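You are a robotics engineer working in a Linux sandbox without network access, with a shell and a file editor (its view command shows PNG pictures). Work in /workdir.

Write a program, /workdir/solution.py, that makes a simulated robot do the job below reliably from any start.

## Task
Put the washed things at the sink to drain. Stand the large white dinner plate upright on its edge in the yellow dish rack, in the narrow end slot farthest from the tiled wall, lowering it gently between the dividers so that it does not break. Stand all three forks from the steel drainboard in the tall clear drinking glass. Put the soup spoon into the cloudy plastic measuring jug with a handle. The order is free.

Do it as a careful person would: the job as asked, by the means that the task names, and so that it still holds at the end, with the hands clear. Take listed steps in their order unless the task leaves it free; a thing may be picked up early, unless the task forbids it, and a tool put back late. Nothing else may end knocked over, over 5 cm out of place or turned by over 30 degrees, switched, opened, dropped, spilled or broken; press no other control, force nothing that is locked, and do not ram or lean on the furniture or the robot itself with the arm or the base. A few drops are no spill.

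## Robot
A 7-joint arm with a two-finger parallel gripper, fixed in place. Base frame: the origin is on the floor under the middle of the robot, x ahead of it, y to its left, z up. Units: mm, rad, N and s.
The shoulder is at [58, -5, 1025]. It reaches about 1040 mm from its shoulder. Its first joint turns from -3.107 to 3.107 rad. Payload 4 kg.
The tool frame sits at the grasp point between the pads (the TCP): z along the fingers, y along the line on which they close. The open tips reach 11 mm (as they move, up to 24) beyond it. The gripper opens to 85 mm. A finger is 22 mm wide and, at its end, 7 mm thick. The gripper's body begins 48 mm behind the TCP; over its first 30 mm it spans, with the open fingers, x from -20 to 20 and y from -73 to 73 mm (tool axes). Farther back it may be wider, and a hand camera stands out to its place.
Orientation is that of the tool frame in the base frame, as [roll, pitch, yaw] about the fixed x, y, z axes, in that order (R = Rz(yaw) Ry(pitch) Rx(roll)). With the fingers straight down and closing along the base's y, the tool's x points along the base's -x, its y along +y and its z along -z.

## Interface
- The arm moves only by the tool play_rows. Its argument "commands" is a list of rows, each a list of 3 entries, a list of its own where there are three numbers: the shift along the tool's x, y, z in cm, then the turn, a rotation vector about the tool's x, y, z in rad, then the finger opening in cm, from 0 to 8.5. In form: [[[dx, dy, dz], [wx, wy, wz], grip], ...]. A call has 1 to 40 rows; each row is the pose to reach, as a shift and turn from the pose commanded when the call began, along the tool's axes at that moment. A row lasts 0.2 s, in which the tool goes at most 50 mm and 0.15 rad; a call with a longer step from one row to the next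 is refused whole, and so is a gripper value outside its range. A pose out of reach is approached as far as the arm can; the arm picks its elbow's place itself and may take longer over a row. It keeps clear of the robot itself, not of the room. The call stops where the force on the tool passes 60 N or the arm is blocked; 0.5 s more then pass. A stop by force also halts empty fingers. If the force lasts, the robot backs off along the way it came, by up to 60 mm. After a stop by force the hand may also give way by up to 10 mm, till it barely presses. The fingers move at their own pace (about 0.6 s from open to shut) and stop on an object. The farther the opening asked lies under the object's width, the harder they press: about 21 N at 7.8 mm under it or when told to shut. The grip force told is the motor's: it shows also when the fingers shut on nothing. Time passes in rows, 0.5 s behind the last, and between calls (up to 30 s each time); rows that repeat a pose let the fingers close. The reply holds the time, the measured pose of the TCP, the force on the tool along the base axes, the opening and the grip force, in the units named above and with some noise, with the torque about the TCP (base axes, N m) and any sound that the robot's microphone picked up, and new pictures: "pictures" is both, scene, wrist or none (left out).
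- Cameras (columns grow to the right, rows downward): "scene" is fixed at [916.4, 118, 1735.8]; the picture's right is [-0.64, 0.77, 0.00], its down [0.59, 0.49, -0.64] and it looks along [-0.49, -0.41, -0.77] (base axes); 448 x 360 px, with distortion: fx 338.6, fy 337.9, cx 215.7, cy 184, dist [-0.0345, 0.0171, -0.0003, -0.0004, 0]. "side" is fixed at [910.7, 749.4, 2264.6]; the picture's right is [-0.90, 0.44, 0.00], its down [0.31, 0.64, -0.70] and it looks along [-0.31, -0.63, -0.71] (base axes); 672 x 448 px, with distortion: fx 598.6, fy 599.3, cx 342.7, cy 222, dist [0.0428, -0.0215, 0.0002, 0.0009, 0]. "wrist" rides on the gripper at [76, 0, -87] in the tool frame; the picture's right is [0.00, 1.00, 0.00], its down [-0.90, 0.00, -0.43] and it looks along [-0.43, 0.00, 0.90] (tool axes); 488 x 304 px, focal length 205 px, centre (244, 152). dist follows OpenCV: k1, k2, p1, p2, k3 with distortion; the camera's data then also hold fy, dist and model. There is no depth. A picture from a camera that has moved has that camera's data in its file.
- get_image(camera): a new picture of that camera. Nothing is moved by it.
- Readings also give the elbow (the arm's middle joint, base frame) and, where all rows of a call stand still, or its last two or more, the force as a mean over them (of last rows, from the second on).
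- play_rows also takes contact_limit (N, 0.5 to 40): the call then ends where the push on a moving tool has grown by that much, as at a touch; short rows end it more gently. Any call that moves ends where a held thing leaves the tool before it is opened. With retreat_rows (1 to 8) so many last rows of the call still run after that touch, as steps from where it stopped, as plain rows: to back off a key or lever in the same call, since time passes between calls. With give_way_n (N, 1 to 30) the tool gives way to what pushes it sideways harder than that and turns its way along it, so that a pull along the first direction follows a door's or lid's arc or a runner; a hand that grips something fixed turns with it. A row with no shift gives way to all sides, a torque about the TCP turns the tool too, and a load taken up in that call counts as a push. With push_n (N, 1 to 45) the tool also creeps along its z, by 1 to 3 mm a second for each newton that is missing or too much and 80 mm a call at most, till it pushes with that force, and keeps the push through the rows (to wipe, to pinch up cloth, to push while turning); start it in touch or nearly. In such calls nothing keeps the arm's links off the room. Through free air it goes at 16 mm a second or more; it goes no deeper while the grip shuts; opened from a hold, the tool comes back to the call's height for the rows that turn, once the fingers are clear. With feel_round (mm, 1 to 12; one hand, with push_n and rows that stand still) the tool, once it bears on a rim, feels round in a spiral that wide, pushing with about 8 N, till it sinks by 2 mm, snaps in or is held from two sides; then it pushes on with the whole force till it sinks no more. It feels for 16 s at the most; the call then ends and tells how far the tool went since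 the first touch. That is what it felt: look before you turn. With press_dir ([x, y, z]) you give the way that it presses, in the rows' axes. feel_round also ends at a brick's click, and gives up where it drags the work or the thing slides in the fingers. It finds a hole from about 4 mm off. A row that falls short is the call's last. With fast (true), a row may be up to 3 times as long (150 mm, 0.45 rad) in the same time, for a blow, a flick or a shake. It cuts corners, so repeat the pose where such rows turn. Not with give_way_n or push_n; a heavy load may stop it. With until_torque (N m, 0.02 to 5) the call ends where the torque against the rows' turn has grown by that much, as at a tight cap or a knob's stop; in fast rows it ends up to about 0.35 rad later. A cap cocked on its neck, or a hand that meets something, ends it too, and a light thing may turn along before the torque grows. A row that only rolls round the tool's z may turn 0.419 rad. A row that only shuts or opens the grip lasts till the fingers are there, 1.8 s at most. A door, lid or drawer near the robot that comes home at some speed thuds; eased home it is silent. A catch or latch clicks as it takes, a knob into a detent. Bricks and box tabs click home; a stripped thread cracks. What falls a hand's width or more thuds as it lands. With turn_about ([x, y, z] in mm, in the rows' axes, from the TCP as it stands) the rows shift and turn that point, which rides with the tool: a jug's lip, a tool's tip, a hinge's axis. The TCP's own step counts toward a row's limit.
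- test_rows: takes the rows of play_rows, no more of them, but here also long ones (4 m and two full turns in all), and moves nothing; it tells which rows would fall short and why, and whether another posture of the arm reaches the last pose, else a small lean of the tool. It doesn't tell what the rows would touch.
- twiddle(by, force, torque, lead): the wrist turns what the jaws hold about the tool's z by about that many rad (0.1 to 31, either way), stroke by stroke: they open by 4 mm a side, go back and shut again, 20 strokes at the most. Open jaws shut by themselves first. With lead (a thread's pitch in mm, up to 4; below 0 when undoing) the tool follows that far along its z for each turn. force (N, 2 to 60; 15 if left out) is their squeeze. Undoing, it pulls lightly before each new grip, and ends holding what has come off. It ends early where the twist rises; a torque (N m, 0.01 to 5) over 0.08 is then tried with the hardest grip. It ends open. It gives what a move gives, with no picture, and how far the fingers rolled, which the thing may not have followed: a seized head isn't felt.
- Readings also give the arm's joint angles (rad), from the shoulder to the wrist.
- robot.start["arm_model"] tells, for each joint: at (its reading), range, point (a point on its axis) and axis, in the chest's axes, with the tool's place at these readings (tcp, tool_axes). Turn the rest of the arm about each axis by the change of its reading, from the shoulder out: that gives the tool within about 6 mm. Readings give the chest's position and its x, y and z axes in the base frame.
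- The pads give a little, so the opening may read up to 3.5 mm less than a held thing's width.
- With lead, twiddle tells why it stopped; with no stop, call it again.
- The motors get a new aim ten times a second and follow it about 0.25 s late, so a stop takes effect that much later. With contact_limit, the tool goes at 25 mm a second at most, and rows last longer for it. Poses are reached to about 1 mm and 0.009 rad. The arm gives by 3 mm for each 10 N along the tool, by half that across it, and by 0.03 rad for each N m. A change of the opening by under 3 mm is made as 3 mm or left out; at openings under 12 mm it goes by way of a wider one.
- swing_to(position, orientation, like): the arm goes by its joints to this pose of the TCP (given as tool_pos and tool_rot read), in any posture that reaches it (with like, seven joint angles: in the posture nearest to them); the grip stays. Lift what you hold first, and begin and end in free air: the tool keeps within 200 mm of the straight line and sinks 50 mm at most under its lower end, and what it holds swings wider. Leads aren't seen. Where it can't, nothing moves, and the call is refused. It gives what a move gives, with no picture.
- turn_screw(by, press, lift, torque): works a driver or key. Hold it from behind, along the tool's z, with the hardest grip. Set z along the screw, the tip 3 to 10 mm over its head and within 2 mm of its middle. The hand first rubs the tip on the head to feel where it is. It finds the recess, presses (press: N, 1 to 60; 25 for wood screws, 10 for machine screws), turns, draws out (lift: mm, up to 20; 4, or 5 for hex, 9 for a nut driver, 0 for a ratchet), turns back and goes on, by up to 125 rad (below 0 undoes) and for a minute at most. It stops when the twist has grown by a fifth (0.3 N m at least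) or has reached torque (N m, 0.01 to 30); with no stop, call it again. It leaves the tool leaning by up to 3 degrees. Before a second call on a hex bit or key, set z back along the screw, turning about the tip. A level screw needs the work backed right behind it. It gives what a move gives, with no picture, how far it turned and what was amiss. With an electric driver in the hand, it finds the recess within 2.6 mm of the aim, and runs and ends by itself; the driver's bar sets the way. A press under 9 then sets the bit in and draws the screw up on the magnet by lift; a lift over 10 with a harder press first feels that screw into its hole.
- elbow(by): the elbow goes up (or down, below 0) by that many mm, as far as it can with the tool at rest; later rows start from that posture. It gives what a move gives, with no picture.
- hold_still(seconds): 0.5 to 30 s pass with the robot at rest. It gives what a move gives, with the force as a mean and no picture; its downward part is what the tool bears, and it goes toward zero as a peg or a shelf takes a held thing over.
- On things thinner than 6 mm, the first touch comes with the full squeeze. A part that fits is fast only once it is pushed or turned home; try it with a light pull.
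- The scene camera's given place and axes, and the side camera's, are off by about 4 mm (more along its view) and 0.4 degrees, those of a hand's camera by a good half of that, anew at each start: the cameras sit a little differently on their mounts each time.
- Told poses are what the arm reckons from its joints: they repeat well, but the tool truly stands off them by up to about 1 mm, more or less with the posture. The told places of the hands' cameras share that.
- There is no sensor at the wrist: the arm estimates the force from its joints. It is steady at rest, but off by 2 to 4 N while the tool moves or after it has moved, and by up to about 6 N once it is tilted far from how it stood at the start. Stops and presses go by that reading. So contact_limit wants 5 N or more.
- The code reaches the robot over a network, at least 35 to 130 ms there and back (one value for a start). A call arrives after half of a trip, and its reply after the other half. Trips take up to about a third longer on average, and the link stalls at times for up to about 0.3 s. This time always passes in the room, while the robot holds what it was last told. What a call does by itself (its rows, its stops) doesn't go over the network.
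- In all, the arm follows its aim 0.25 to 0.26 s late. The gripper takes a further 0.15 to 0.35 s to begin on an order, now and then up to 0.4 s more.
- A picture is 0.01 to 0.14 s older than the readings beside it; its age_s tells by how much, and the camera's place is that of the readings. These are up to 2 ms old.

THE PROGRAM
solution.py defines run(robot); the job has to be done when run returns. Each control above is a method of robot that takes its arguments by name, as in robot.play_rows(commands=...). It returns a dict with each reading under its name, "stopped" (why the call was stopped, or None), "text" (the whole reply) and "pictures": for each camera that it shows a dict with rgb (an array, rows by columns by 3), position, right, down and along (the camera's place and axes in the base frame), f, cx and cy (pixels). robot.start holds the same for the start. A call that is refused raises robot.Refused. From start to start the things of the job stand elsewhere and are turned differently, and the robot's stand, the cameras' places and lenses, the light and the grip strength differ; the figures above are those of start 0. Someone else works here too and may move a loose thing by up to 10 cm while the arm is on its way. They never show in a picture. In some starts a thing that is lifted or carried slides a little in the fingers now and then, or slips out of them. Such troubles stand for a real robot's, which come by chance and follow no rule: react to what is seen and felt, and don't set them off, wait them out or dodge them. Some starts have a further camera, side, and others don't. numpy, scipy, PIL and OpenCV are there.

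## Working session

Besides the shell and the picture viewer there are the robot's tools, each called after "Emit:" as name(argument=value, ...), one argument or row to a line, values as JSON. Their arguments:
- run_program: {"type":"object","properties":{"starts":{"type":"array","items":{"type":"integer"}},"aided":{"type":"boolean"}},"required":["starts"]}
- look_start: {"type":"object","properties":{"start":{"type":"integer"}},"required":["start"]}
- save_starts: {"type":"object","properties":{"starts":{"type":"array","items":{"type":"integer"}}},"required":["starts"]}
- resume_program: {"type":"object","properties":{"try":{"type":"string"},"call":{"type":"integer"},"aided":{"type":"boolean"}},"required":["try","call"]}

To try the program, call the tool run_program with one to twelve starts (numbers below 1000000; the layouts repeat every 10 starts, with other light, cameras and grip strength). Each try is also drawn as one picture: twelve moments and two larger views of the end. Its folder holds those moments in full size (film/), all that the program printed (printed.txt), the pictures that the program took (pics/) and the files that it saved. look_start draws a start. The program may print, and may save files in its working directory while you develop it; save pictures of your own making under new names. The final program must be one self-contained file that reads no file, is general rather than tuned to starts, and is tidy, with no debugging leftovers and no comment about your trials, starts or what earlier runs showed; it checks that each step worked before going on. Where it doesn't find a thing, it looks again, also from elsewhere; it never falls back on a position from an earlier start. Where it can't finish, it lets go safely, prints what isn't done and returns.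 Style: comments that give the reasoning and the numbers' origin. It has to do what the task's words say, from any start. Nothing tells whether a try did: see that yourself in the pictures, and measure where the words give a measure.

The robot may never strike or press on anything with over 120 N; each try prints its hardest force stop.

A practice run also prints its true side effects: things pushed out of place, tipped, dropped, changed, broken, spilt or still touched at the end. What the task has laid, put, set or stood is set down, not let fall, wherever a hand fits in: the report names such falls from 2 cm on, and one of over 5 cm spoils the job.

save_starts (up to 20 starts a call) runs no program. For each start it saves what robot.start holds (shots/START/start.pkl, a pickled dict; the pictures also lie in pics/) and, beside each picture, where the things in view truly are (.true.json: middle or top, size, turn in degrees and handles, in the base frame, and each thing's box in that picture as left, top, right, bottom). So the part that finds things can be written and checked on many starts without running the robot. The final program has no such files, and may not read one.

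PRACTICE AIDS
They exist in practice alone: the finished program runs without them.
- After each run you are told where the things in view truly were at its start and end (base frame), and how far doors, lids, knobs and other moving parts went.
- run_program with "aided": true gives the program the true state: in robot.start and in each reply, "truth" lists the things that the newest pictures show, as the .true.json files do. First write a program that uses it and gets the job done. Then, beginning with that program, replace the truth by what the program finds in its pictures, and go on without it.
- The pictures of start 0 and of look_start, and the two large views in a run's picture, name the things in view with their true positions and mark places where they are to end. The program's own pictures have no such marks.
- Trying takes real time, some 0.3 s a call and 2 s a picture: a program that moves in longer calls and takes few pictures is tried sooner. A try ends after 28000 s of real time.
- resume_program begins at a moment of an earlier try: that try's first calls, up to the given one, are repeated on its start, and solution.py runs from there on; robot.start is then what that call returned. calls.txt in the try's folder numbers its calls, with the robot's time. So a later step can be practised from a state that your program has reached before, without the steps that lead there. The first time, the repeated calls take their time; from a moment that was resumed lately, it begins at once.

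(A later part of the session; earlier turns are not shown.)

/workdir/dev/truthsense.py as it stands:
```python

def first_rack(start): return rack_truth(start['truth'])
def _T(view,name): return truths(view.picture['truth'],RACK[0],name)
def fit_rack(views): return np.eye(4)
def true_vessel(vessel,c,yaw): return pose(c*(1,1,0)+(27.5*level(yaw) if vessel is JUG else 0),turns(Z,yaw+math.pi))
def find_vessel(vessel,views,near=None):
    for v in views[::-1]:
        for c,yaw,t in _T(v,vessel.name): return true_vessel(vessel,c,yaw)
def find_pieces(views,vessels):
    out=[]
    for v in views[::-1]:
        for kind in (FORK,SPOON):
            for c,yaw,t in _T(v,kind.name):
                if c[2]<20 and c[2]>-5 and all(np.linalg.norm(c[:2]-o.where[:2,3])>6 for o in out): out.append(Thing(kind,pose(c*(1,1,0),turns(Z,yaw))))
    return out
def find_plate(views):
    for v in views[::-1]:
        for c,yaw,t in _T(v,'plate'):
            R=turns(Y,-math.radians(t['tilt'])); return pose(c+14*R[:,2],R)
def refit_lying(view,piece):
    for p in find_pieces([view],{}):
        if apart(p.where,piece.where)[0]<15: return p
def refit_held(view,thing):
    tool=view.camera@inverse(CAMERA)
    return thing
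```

```bash
cd /workdir && cat build.sh && wc -l src/*.py dev/*.py
```

```text
#!/bin/bash
# truth: truth stubs + logging; logged: real perception + logging; final: the program itself
cd /workdir
case $1 in
truth) cat src/*.py dev/aid.py dev/truthsense.py > solution.py;;
logged) cat src/*.py dev/aid.py > solution.py;;
final) cat src/*.py > solution.py;;
esac
cat src/*.py > dev/prog.py
    91 src/00_head.py
    76 src/10_sizes.py
   230 src/20_plan.py
   110 src/30_arm.py
    18 src/40_view.py
    98 src/70_ways.py
   443 src/80_job.py
    72 dev/aid.py
    52 dev/base.py
    46 dev/data.py
    32 dev/e1.py
    23 dev/e2.py
    29 dev/e3.py
    17 dev/e4.py
    37 dev/e5.py
    12 dev/e6.py
    37 dev/fake.py
    68 dev/kin.py
    10 dev/off.py
  1066 dev/prog.py
    61 dev/tools.py
    25 dev/truthsense.py
    24 dev/x.py
  2677 total
```

```bash
cd /workdir && cat src/00_head.py src/10_sizes.py src/20_plan.py
```

```text
"""Put the washed things at the sink to drain.

The forks go into the glass and the spoon into the jug, heads down; then the
plate is stood in the rack's end slot. The plate comes last because, once
upright, it would be in the arm's way to the glass.

Everything is reckoned in the rack's frame, in mm: the origin lies on the
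counter under the rack's middle, x runs along the counter toward the
drainboard, y toward the tiled wall and z up. The rack, the things and their
seat in the fingers are found in pictures. Only sizes are given: those of the
things, the hand and the fittings round the rack, all measured in pictures.
"""
import itertools
import math
from collections import namedtuple

import cv2
import numpy as np
from scipy import ndimage, optimize
from scipy.spatial.transform import Rotation as Rot

X, Y, Z = np.eye(3)


class Trouble(Exception):
    """A step has not worked; the text says why."""


# --------------------------------------------------------------------------
# Geometry
# --------------------------------------------------------------------------

def unit(v):
    v = np.asarray(v, float)
    return v / np.linalg.norm(v, axis=-1, keepdims=True)


def level(angle):
    """The horizontal unit vector with this heading."""
    angle = np.asarray(angle, float)
    return np.stack([np.cos(angle), np.sin(angle), 0 * angle], -1)


def turns(axis, angle):
    """Rotation matrices about one unit axis, one for each angle."""
    k = np.cross(np.eye(3), axis)
    angle = np.asarray(angle, float)[..., None, None]
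    return np.eye(3) + np.sin(angle) * k + (1 - np.cos(angle)) * (k @ k)


def pose(origin=(0, 0, 0), turn=np.eye(3)):
    """4 x 4 poses from origins and rotation matrices (either may be a stack)."""
    origin, turn = np.asarray(origin, float), np.asarray(turn, float)
    out = np.zeros(np.broadcast_shapes(origin.shape[:-1], turn.shape[:-2]) + (4, 4))
    out[..., :3, :3], out[..., :3, 3], out[..., 3, 3] = turn, origin, 1
    return out


def axes(z, x):
    """The rotation with this z axis and with its x axis as near to x as can be."""
    z = unit(z)
    y = unit(np.cross(z, x))
    return np.stack([np.cross(y, z), y, np.broadcast_to(z, y.shape)], -1)


def place(where, points):
    """Points given in a pose's own frame, in the outer frame."""
    return np.asarray(points, float) @ np.swapaxes(where[..., :3, :3], -1, -2) + where[..., None, :3, 3]


def shifted(where, shift):
    return pose(shift) @ where


def between(first, last, count):
    """Poses on the straight way from first to last, without the first."""
    share = np.arange(1, count + 1)[:, None] / count
    turn = Rot.from_matrix(first[:3, :3].T @ last[:3, :3]).as_rotvec()
    return pose(first[:3, 3] + share * (last[:3, 3] - first[:3, 3]),
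                first[:3, :3] @ Rot.from_rotvec(share * turn).as_matrix())


def apart(first, last):
    """Distance and angle between two poses."""
    return (np.linalg.norm(last[:3, 3] - first[:3, 3]),
            Rot.from_matrix(first[:3, :3].T @ last[:3, :3]).magnitude())


inverse = np.linalg.inv


# --------------------------------------------------------------------------
# Sizes
# --------------------------------------------------------------------------

# The rack: a square crate with two rows of hoops as dividers.
RACK_HALF, RACK_WALL, RACK_TOP, RACK_FLOOR = 227.5, 10, 100, 11
HOOP_X, HOOP_PITCH, HOOP_THICK, HOOP_TOP = (47, 157), 52, 8, 79
HOOP_Y = HOOP_PITCH * np.arange(-3.5, 4)
SLOT_BACK = HOOP_Y[1] - HOOP_THICK / 2      # the face of the hoop behind the end slot

# The drainboard, from the rack to the dishwasher and from its lip to the splashback.
BOARD_X, BOARD_Y = (RACK_HALF, 685), (-248, 315)

# The plate's own frame: the middle of its rim's upper edge, z out of the dish.
PLATE_RADIUS, PLATE_DEPTH, PLATE_FOOT = 125, 28, 76
RIM_SLOPE = math.radians(28)
PLATE = namedtuple("Plate", "name")("plate")

Vessel = namedtuple("Vessel", "name foot mouth height floor")
GLASS = Vessel("glass", 23, 30, 150, 11)
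JUG = Vessel("jug", 38, 43, 130, 7)

# Cutlery as it lies, in its own frame: x toward the head, z up from the board.
# Each station gives x, half the width and the height of the upper face.
Cutlery = namedtuple("Cutlery", "name stations vessel")
FORK = Cutlery("fork", np.array([(-98.5, 3, 2.5), (-92, 9.3, 3.3), (0, 3.5, 14.7), (21, 4.5, 9),
                                 (35, 12, 3.7), (50, 12.5, 2.5), (72, 12, 3), (98.5, 11, 8)]), GLASS)
SPOON = Cutlery("spoon", np.array([(-96, 3, 2.5), (-90, 9.3, 3.3), (8, 3.5, 14.7), (30, 4.2, 9),
                                   (40, 13.5, 9), (59, 20, 9), (81, 15.5, 10), (96, 4, 11)]), JUG)

Thing = namedtuple("Thing", "kind where")


def profile(kind, x):
    """Half width and height of a piece of cutlery at x."""
    return tuple(np.interp(x, kind.stations[:, 0], kind.stations[:, k]) for k in (1, 2))


def cutlery_balls(kind):
    """Spheres (x, y, z, radius) that cover a piece of cutlery."""
    x = np.linspace(kind.stations[0, 0] + 6, kind.stations[-1, 0] - 6, 12)
    half, top = profile(kind, x)
    return np.column_stack([x, 0 * x, top - 1, np.maximum(half, 7)])


def plate_balls():
    """Spheres that cover the plate's rim and foot."""
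    ring = level(np.arange(24) * math.pi / 12)
    return np.vstack([np.column_stack([(PLATE_RADIUS - 4) * ring - 4 * Z, np.full(24, 5)]),
                      np.column_stack([PLATE_FOOT * ring[::2] - (PLATE_DEPTH - 5) * Z, np.full(12, 5)])])


def finger_tip(gap):
    """How far the tips reach past the TCP. The fingers swing on links of 57 mm,
    which gives the told 11 mm when open and 24 mm when shut."""
    return 24 + 57.15 * (math.sqrt(1 - (gap / 114.3 - 0.103) ** 2) - 0.9947)


PAD_BALLS = 12


def hand_balls(gap):
    """Spheres that cover the hand, in the tool's frame; those of the pads come first."""
    tip = finger_tip(gap)
    sides = list(itertools.product((-1, 1), (-1, 1)))
    balls = [(7 * a, b * (gap / 2 + 3.5), tip - back, 4.5) for a, b in sides for back in (4.5, 16, 28)]
    heel, knuckle = np.array([gap / 2 + 20, tip - 46]), np.array([55 + min(gap, 30) / 4, -65 - 0.27 * gap])
    for y, z in [(gap / 2 + 8, tip - 42), heel, (heel + knuckle) / 2, knuckle]:
        balls += [(8 * a, b * y, z, 10) for a, b in sides]
    balls += [(0, side * 22, z, radius) for side in (-1, 1) for z, radius in ((-68, 22), (-92, 26))]
    balls += [(0, 0, z, 42) for z in range(-125, -300, -35)]
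    balls += [(-44, 0, -102, 25), (56, 0, -113, 14), (84, 0, -100, 26)]     # plug box, strut, camera
    balls += [(60, y, -152, 23) for y in (-26, 0, 26)]                      # the arm's vision module
    return np.array(balls, float)


# --------------------------------------------------------------------------
# Kinematics and obstacles
# --------------------------------------------------------------------------

class Chain:
    """The arm's kinematics from the told arm model, for many postures at once."""

    def __init__(self, start, from_base):
        model = start["arm_model"]
        chest = from_base @ pose(start["chest position"], np.transpose(start["chest axes"]))
        self.low, self.high = np.array(model["range"]).T
        self.points = place(chest, model["point"] + [model["tcp"]])
        self.axes = unit(model["axis"] @ chest[:3, :3].T)
        tool = Rot.from_matrix(chest[:3, :3] @ np.transpose(model["tool_axes"])).as_matrix()
        # From here on the model is that of the arm with all joints at zero, straight up.
        self.points, links = self.links(-np.array(model["at"]))
        self.axes = np.einsum("jab,jb->ja", links, self.axes)
        self.tool = links[6] @ tool

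    def links(self, q):
        """The joints' points (and the TCP), and how each link is turned."""
        turn, links = np.eye(3), []
        points = [np.broadcast_to(self.points[0], q.shape[:-1] + (3,))]
        for j in range(q.shape[-1]):
            turn = turn @ turns(self.axes[j], q[..., j])
            links.append(turn)
            points.append(points[-1] + turn @ (self.points[j + 1] - self.points[j]))
        return np.stack(points, -2), np.stack(links, -3)

    def pose(self, q):
        points, links = self.links(q)
        return pose(points[..., 7, :], links[..., 6, :, :] @ self.tool)

    def solve(self, tool, swivel, branch):
        """Postures for tool poses, with the third joint at swivel and the sixth of
        the sign branch. Also how far each stays from the joints' ends (below 0: none)."""
        turn = tool[..., :3, :3] @ self.tool.T
        wrist = tool[..., :3, 3] + turn @ (self.points[5] - self.points[7])
        ahead = np.cross(self.axes[1], self.axes[0])
        reach = (wrist - self.points[1]) @ axes(self.axes[0], ahead)
        upper, fore = (np.linalg.norm(self.points[j + 2] - self.points[j]) for j in (1, 3))
        # A first guess as if the joints' axes met; Newton's steps take up their offsets.
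        q = np.zeros(np.broadcast_shapes(reach.shape[:-1], np.shape(swivel), np.shape(branch)) + (5,))
        q[..., 2] = swivel
        q[..., 3] = np.arccos(np.clip(((reach ** 2).sum(-1) - upper ** 2 - fore ** 2) / (2 * upper * fore),
                                      -0.95, 0.98))
        out, up = fore * np.sin(q[..., 3]), upper + fore * np.cos(q[..., 3])
        out, aside = out * np.cos(q[..., 2]), -out * np.sin(q[..., 2])
        q[..., 1] = np.arccos(np.clip(reach[..., 2] / np.hypot(up, out), -1, 1)) - np.arctan2(out, up)
        q[..., 0] = (np.arctan2(reach[..., 1], reach[..., 0])
                     - np.arctan2(aside, up * np.sin(q[..., 1]) + out * np.cos(q[..., 1])))
        for _ in range(4):
            points, links = self.links(q)
            rates = np.stack([np.cross(links[..., j, :, :] @ self.axes[j], points[..., 5, :] - points[..., j, :])
                              for j in (0, 1, 3)], -2)
            step = np.linalg.solve(rates @ np.swapaxes(rates, -1, -2) + 10 * np.eye(3),
                                   rates @ (wrist - points[..., 5, :])[..., None])
            q[..., [0, 1, 3]] += np.clip(step[..., 0], -0.3, 0.3)
        # The three wrist joints are the z-y-z Euler angles of the turn that remains.
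        points, links = self.links(q)
        basis = axes(self.axes[4], np.cross(self.axes[5], self.axes[4]))
        m = basis.T @ np.swapaxes(links[..., 3, :, :], -1, -2) @ turn @ basis
        hand = [np.arctan2(branch * m[..., 1, 2], branch * m[..., 0, 2]),
                branch * np.arccos(np.clip(m[..., 2, 2], -1, 1)),
                np.sign(self.axes[6] @ self.axes[4]) * np.arctan2(branch * m[..., 2, 1], -branch * m[..., 2, 0])]
        q = np.concatenate([q[..., :4], np.stack(hand, -1)], -1)
        spare = np.minimum(q - self.low, self.high - q).min(-1)
        return q, np.where(np.linalg.norm(points[..., 5, :] - wrist, axis=-1) < 1.5, spare, -1.0)


# An obstacle is a function that gives points' distances from it.

def box(x, y, z):
    low, high = np.array([x, y, z], float).T

    def distance(points):
        out = np.abs(points - (low + high) / 2) - (high - low) / 2
        return np.linalg.norm(np.maximum(out, 0), axis=-1) + np.minimum(out.max(-1), 0)
    return distance


def rod(first, last, radius):
    first, span = np.asarray(first, float), np.subtract(last, first)

    def distance(points):
        off = points - first
        share = np.clip((off * span).sum(-1) / (span * span).sum(-1), 0, 1)
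        return np.linalg.norm(off - share[..., None] * span, axis=-1) - radius
    return distance


def drum(where, radius, low, high):
    """A cylinder about a pose's z axis."""
    def distance(points):
        own = (points - where[:3, 3]) @ where[:3, :3]
        out = np.hypot(own[..., 0], own[..., 1]) - radius
        over = np.maximum(own[..., 2] - high, low - own[..., 2])
        return np.hypot(np.maximum(out, 0), np.maximum(over, 0)) + np.minimum(np.maximum(out, over), 0)
    return distance


def hoops(points):
    """The obstacle that the rack's dividers make, each taken as a solid slab."""
    y = points[..., 1]
    nearest = np.clip(np.round((y - HOOP_Y[0]) / HOOP_PITCH), 0, len(HOOP_Y) - 1) * HOOP_PITCH + HOOP_Y[0]
    own = np.stack([np.abs(points[..., 0]), y - nearest, points[..., 2]], -1)
    return box(HOOP_X, (-HOOP_THICK / 2, HOOP_THICK / 2), (0, HOOP_TOP))(own)


def fittings():
    """What stands fixed round the rack."""
    inner = RACK_HALF - RACK_WALL
    whole, high = (-RACK_HALF, RACK_HALF), (0, RACK_TOP)
    bar = [(660, 290, 525), (660, 282, 350), (660, -393, 118), (1200, -393, 118)]
    spray = [(0, 0, 1000), (-6, -40, 790), (-147, 187, 517), (-140, 180, 330)]
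    return {
        "counter": [box((-1500, BOARD_X[1]), (BOARD_Y[0] - 5, 400), (-850, 0))],
        "wall": [box((-1500, 1500), (BOARD_Y[1], 900), (-850, 2000))],
        "dishwasher": [box((BOARD_X[1], 1400), (-330, 400), (-850, 580))]
        + [rod(a, b, 14) for a, b in zip(bar, bar[1:])],
        "tap": [rod(a, b, 45) for a, b in zip(spray, spray[1:])] + [box((-450, -90), (130, 400), (0, 330))],
        "rack": [box(whole, side, high) for side in ((-RACK_HALF, -inner), (inner, RACK_HALF))]
        + [box(side, whole, high) for side in ((-RACK_HALF, -inner), (inner, RACK_HALF))],
        "hoops": [hoops],
    }


def travel(first, last):
    """The cost of a swing between two postures."""
    return 0.5 * np.linalg.norm(last - first, axis=-1)


class Planner:
    """Finds postures and ways that keep the arm, the hand and its load off the obstacles."""

    # Elbow up or swung up to 90 degrees aside, each with both ways to bend the wrist.
    SWIVEL, BRANCH = (grid.ravel() for grid in np.meshgrid(np.linspace(-1.6, 1.6, 9), (1, -1)))

    # Loose things may be moved unseen, so swings keep above the tallest of them.
    LOOSE = staticmethod(box((-RACK_HALF, BOARD_X[1]), BOARD_Y, (0, GLASS.height - 10)))

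    def __init__(self, chain):
        self.chain = chain
        self.obstacles = fittings()
        self.random = np.random.default_rng(0)

    def room(self, points, radii, skip=()):
        """The least distance of each set of spheres from the obstacles."""
        least = np.full(points.shape[:-2], np.inf)
        for name, parts in self.obstacles.items():
            if name not in skip:
                for distance in parts:
                    least = np.minimum(least, (distance(points) - radii).min(-1))
        return least

    def hand_room(self, tool, balls, skip=()):
        return self.room(place(tool, balls[:, :3]), balls[:, 3], skip)

    def swing_room(self, tool, balls):
        points = place(tool, balls[:, :3])
        return np.minimum(self.room(points, balls[:, 3]), (self.LOOSE(points) - balls[:, 3]).min(-1))

    def arm_room(self, q, balls):
        """The room that the arm's links have, and that the hand has from them."""
        points, links = self.chain.links(q)
        base, shoulder, elbow, wrist = (points[..., j, None, :] for j in (0, 1, 3, 5))
        share = np.linspace(0, 1, 6)[:, None]
        spots = np.concatenate([shoulder + share[2:] * (elbow - shoulder), elbow + share[1:] * (wrist - elbow)], -2)
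        # The links are 45 mm in radius and the joints 55; the arm sets its elbow up
        # to 30 mm off the place asked for.
        radii = np.array([65, 70, 78, 85, 72, 64, 58, 54, 55])
        hand = place(pose(points[..., 7, :], links[..., 6, :, :] @ self.chain.tool), balls[:, :3])
        own = np.minimum(rod(base - 200 * Z, shoulder, 65)(hand), rod(shoulder, elbow, 65)(hand))
        return np.minimum(self.room(spots, radii), (own - balls[:, 3]).min(-1))

    def postures(self, tools, balls):
        """Postures in which the arm can follow ways of the tool by rows.

        tools holds some ways of equally many poses each. Returns, for each posture
        found, the way's number, the joint angles along it and a cost for awkwardness."""
        q, spare = self.chain.solve(tools[:, None], self.SWIVEL[:, None], self.BRANCH[:, None])
        spare = spare.min(-1)
        bend = np.abs(q[..., 5]).min(-1)
        # A straight wrist or elbow makes joints race, and so does a jump between two poses.
        fine = ((spare > 0.06) & (bend > 0.25) & (q[..., 3].min(-1) > 0.35) & (q[..., 1].min(-1) > -0.45)
                & (np.abs(np.diff(q, axis=2)).max((2, 3), initial=0) < 0.7))
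        way, q, spare, bend = np.nonzero(fine)[0], q[fine], spare[fine], bend[fine]
        room = self.arm_room(q, balls).min(-1)
        cost = (0.6 * np.abs(q[:, 0, 2]) + 6 * np.maximum(0.3 - spare, 0) + 3 * np.maximum(0.6 - bend, 0)
                + np.maximum(40 - room, 0) / 20)
        return way[room > 10], q[room > 10], cost[room > 10]

    def route(self, first, last, balls, allowed=None):
        """Postures to swing through from first to last: straight if that is free, else
        by way of one or two postures drawn at random. allowed may rule out tool poses."""
        def room(q):
            tool = self.chain.pose(q)
            least = np.minimum(self.swing_room(tool, balls), self.arm_room(q, balls))
            return least if allowed is None else np.where(allowed(tool), least, -1)

        ends = room(np.array([first, last]))

        def free(a, b):
            q = np.linspace(a, b, 2 + int(np.abs(b - a).max() / 0.03))
            # 25 mm of room is wanted, but an end may be tighter, and so may the way near it.
            wanted = np.minimum(25, np.minimum(ends[0] - 2 + 40 * np.abs(q - first).max(1),
                                               ends[1] - 2 + 40 * np.abs(q - last).max(1)))
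            return all((room(q[part]) >= wanted[part]).all() for part in (slice(2, None, 5), slice(None)))

        if free(first, last):
            return [last]
        for spread in (0.25, 0.5, 0.9):
            via = (first + self.random.uniform(0, 1, (500, 1)) * (last - first)
                   + spread * self.random.normal(size=(500, 7)) * (0.6, 0.6, 0.6, 0.8, 1, 1, 1))
            via = np.clip(via, self.chain.low + 0.1, self.chain.high - 0.1)
            via = via[(room(via) > 30) & (via[:, 1] > -0.5) & (via[:, 3] > 0.3)]
            via = via[np.argsort(np.linalg.norm(via - first, axis=1) + np.linalg.norm(via - last, axis=1))][:50]
            heads, tails = [], []
            for q in via:
                head, tail = free(first, q), free(q, last)
                if head and tail:
                    return [q, last]
                heads += [q] * head
                tails += [q] * tail
            for a, b in itertools.product(heads[:8], tails[:8]):
                if free(a, b):
                    return [a, b, last]
        return None
```

```bash
cd /workdir && cat src/30_arm.py src/40_view.py src/70_ways.py
```

```text
# --------------------------------------------------------------------------
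# Moving the robot
# --------------------------------------------------------------------------

class Arm:
    """The robot's controls and readings in the rack's frame."""

    def __init__(self, robot, rack):
        self.robot = robot
        self.reply = robot.start
        self.opening = min(85, robot.start["finger_gap"])
        self.load = np.zeros((0, 4))        # spheres that cover what is held, in the tool's frame
        self.to_base = rack
        self.planner = Planner(Chain(robot.start, inverse(rack)))
        self.aim = self.tool

    def reframe(self, rack):
        """Go over to a better known frame of the rack."""
        self.aim = inverse(rack) @ self.to_base @ self.aim
        self.to_base = rack
        self.planner.chain = Chain(self.robot.start, inverse(rack))

    @property
    def tool(self):
        turn = Rot.from_euler("xyz", self.reply["tool_rot"]).as_matrix()
        return inverse(self.to_base) @ pose(self.reply["tool_pos"], turn)

    @property
    def joints(self):
        return np.array(self.reply["joint angles"])

    @property
    def gap(self):
        return self.reply["finger_gap"]

    @property
    def force(self):
        return self.reply.get("mean force", self.reply["contact_force"]) @ self.to_base[:3, :3]

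    @property
    def balls(self):
        return np.vstack([hand_balls(self.gap), self.load])

    def play(self, poses, **options):
        """One row for each pose. Returns whether the tool has come to the last one."""
        for k in range(0, len(poses), 40):
            steps = inverse(self.aim) @ poses[k:k + 40]
            rows = [[(step[:3, 3] / 10).tolist(), Rot.from_matrix(step[:3, :3]).as_rotvec().tolist(),
                     float(self.opening) / 10] for step in steps]
            self.reply = self.robot.play_rows(commands=rows, **options)
            self.aim = poses[k + len(rows) - 1]
            off, askew = apart(self.aim, self.tool)
            if self.reply["stopped"] or "out of reach" in self.reply["text"] or off > 12 or askew > 0.1:
                self.aim = self.tool
                return False
        return True

    def line(self, *goals, step=20, rest=1, **options):
        """Go straight through the goals by so many mm a row (and 0.005 rad for each mm)."""
        poses = [self.aim[None]]
        for goal in goals:
            far, angle = apart(poses[-1][-1], goal)
            poses.append(between(poses[-1][-1], goal, max(1, math.ceil(max(far, angle / 0.005) / step))))
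        return self.play(np.concatenate(poses[1:] + [goals[-1][None]] * rest), **options)

    def grip(self, opening):
        self.opening = opening
        self.play(self.aim[None])

    def swing(self, q, allowed=None):
        """Go to a posture by the joints, round the obstacles. Returns whether that worked."""
        chain = self.planner.chain
        route = self.planner.route(self.joints, q, self.balls, allowed)
        for goal in route or ():
            # Short swings keep the arm's own way close to the one that was checked.
            count = 1 + int(np.abs(goal - self.joints).max() / 0.9)
            for posture in np.linspace(self.joints, goal, count + 1)[1:]:
                tool = chain.pose(posture)
                base = self.to_base @ tool
                try:
                    self.reply = self.robot.swing_to(
                        position=base[:3, 3].tolist(), like=posture.tolist(),
                        orientation=Rot.from_matrix(base[:3, :3]).as_euler("xyz").tolist())
                except self.robot.Refused:
                    return False
                if self.reply["stopped"] or apart(tool, self.tool)[0] > 12:
                    self.aim = self.tool
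                    return False
                self.aim = tool
        return route is not None

    def reach(self, ways, costs=0.0, allowed=None, onward=None):
        """Swing to the beginning of the handiest of these ways of the tool, with an eye
        to the posture that comes after. Returns the way's number, or None."""
        free = self.planner.swing_room(ways[:, 0], self.balls) > 15
        free = np.nonzero(free if allowed is None else free & allowed(ways[:, 0]))[0]
        way, q, cost = self.planner.postures(ways[free], self.balls)
        cost = cost + np.broadcast_to(costs, len(ways))[free[way]] + travel(self.joints, q[:, 0])
        if onward is not None:
            cost = cost + travel(q[:, -1], onward)
        for k in np.argsort(cost)[:6]:
            if self.swing(q[k, 0], allowed):
                return free[way[k]]
        return None

    def look(self, camera="wrist"):
        picture = self.robot.get_image(camera=camera)["pictures"][camera]
        return View(picture, self.to_base, self.gap if camera == "wrist" else None)


# --------------------------------------------------------------------------
# Pictures
# --------------------------------------------------------------------------

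CAMERA = pose((76, 0, -87), axes((-0.43, 0, 0.9), Y))       # the hand camera in the tool's frame


class View:
    """A picture with its camera in the rack's frame."""

    def __init__(self, picture, to_base, gap=None):
        self.picture, self.gap = picture, gap
        self.rgb = picture["rgb"].astype(np.float32)
        self.focal = np.array([picture["f"], picture.get("fy", picture["f"])])
        # Pixel k spans k to k + 1 in the told model, so its middle is half a pixel on.
        self.centre = np.array([picture["cx"], picture["cy"]]) - 0.5
        self.camera = inverse(to_base) @ pose(picture["position"], axes(picture["along"], picture["right"]))
        self.eye = self.camera[:3, 3]


# --------------------------------------------------------------------------
# Grips and ways
# --------------------------------------------------------------------------

HOVER = 200         # the TCP's height between swings and descents: the pads clear the glass
PLATE_OPENING = 22  # 8 mm to spare on either side of the rim

Grip = namedtuple("Grip", "tool opening width cost")        # tool: in the piece's frame


def grip_on(kind, x, lean, roll=0, side=1, cost=0.0):
    """A grip across a lying piece at x, with the open pads' lowest corner on the board.

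    The fingers point toward the head by lean and sideways by roll (degrees). The
    camera is over the head for side 1 and over the handle for side -1."""
    lean, (half, top) = math.radians(lean), profile(kind, x)
    opening = 2 * half + (9 if roll else 14)
    turn = turns(X, math.radians(roll)) @ axes(X * math.sin(lean) - Z * math.cos(lean), side * X)
    height = 11 * abs(turn[2, 0]) + (opening / 2 + 7) * abs(turn[2, 1])
    tips = np.array([x + 8 * math.sin(lean), (height + 1 - top) * turn[1, 2] / turn[2, 2], height])
    return Grip(pose(tips - finger_tip(opening) * turn[:, 2], turn), opening, 2 * half, cost)


def stowing_grips(kind):
    """Grips 160 mm from the tip, which can then reach the floor of the glass. The more
    the hand leans, the more its camera shows of the piece and of the vessel below it."""
    return [grip_on(kind, -60, lean, cost=(42 - lean) / 15) for lean in (42, 35, 28, 21, 14, 7, 0)]


def shifting_grips(kind):
    """Grips for getting a piece out of a tight place. A rolled hand has one pad off
    the board, so it can only take the piece where that arches high enough."""
    places = ((-80, [0]), (-60, [0]), (-30, [0, 12, -12]), (-3, [0, 10, -10, 18, -18, 25, -25]))
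    return [grip_on(kind, x, lean, roll, side, abs(x) / 60 + abs(lean) / 40 + (roll / 14) ** 2)
            for x, rolls in places for roll in rolls for lean in (0, 18, -18, 36, -36) for side in (1, -1)]


def descents(tools):
    """Ways down to tool poses near the board: for each the upright one, then for each
    the one along the fingers. The last 25 mm are upright in both."""
    tools = np.concatenate([tools, tools])
    out = -tools[:, :3, 2]
    out[:len(tools) // 2] = Z
    rise = out * ((HOVER - 25 - tools[:, 2, 3]) / out[:, 2])[:, None]
    shifts = np.linspace(1, 0, 7)[:, None] * rise[:, None] + 25 * Z
    return pose(np.concatenate([shifts, 0 * shifts[:, :1]], 1)) @ tools[:, None]


def insertion(kind, centre, heading, lift):
    """Poses of a piece from over its vessel's mouth down to lift above its floor.

    The tip keeps to the near side and the handle leans away from the hand, toward
    heading. So each piece comes to rest on the far rim, clear of the next one's way."""
    vessel, far = kind.vessel, level(heading)
    tip = np.array([kind.stations[-1, 0], 0, kind.stations[-1, 2] - 1])
    near, tilt = (12, 8) if vessel is GLASS else (16, 16)
    poses = []
    for height, share in ((225, 0.3), (vessel.height + 12, 0.4), (vessel.height / 2, 0.8),
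                          (vessel.floor + lift, 1)):
        angle = math.radians(share * tilt)
        turn = axes(Z * math.sin(angle) - far * math.cos(angle), -Z)
        poses.append(pose(centre - share * near * far + height * Z - turn @ tip, turn))
    return np.array(poses)


def gazes(eyes, spot, headings, aside=0.0):
    """Tool poses with the hand camera at the eyes and spot in the upper part of its
    picture, which the fingers leave free; aside (rad) puts it off the middle column."""
    gaze = pose(CAMERA[:3, 3], turns(X, aside) @ axes((-0.25, 0, 0.97), X))
    return pose(eyes, axes(spot - eyes, level(headings))) @ inverse(gaze)


def over_board(points):
    """Whether a thing that slipped out here would fall on the drainboard."""
    return ((points[..., 0] > BOARD_X[0] + 30) & (points[..., 1] > BOARD_Y[0] + 15))


def plate_grip(azimuth, pitch):
    """The tool on the plate's rim, in the plate's frame. It points inward and down by
    pitch, and the TCP lies 11 mm within the edge, half way through the 5 mm thick rim."""
    out = level(azimuth)
    return pose((PLATE_RADIUS - 11) * out - 8.4 * Z,
                axes(-out * math.cos(pitch) - Z * math.sin(pitch), np.cross(out, Z)))


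def hanging(heading, pitch, x, y, load):
    """The tool over x, y with its load 25 mm above the rack. Its x axis stays level,
    so that the plate's weight never twists it between the pads."""
    ahead = level(heading)
    turn = axes(ahead * math.cos(pitch) - Z * math.sin(pitch), np.cross(Z, ahead))
    return pose((x, y, RACK_TOP + 25 - (load[:, :3] @ turn[2] - load[:, 3]).min()), turn)


def carried(where, balls):
    """A thing's spheres in the frame in which where is given."""
    return np.column_stack([place(where, balls[:, :3]), balls[:, 3]])
```

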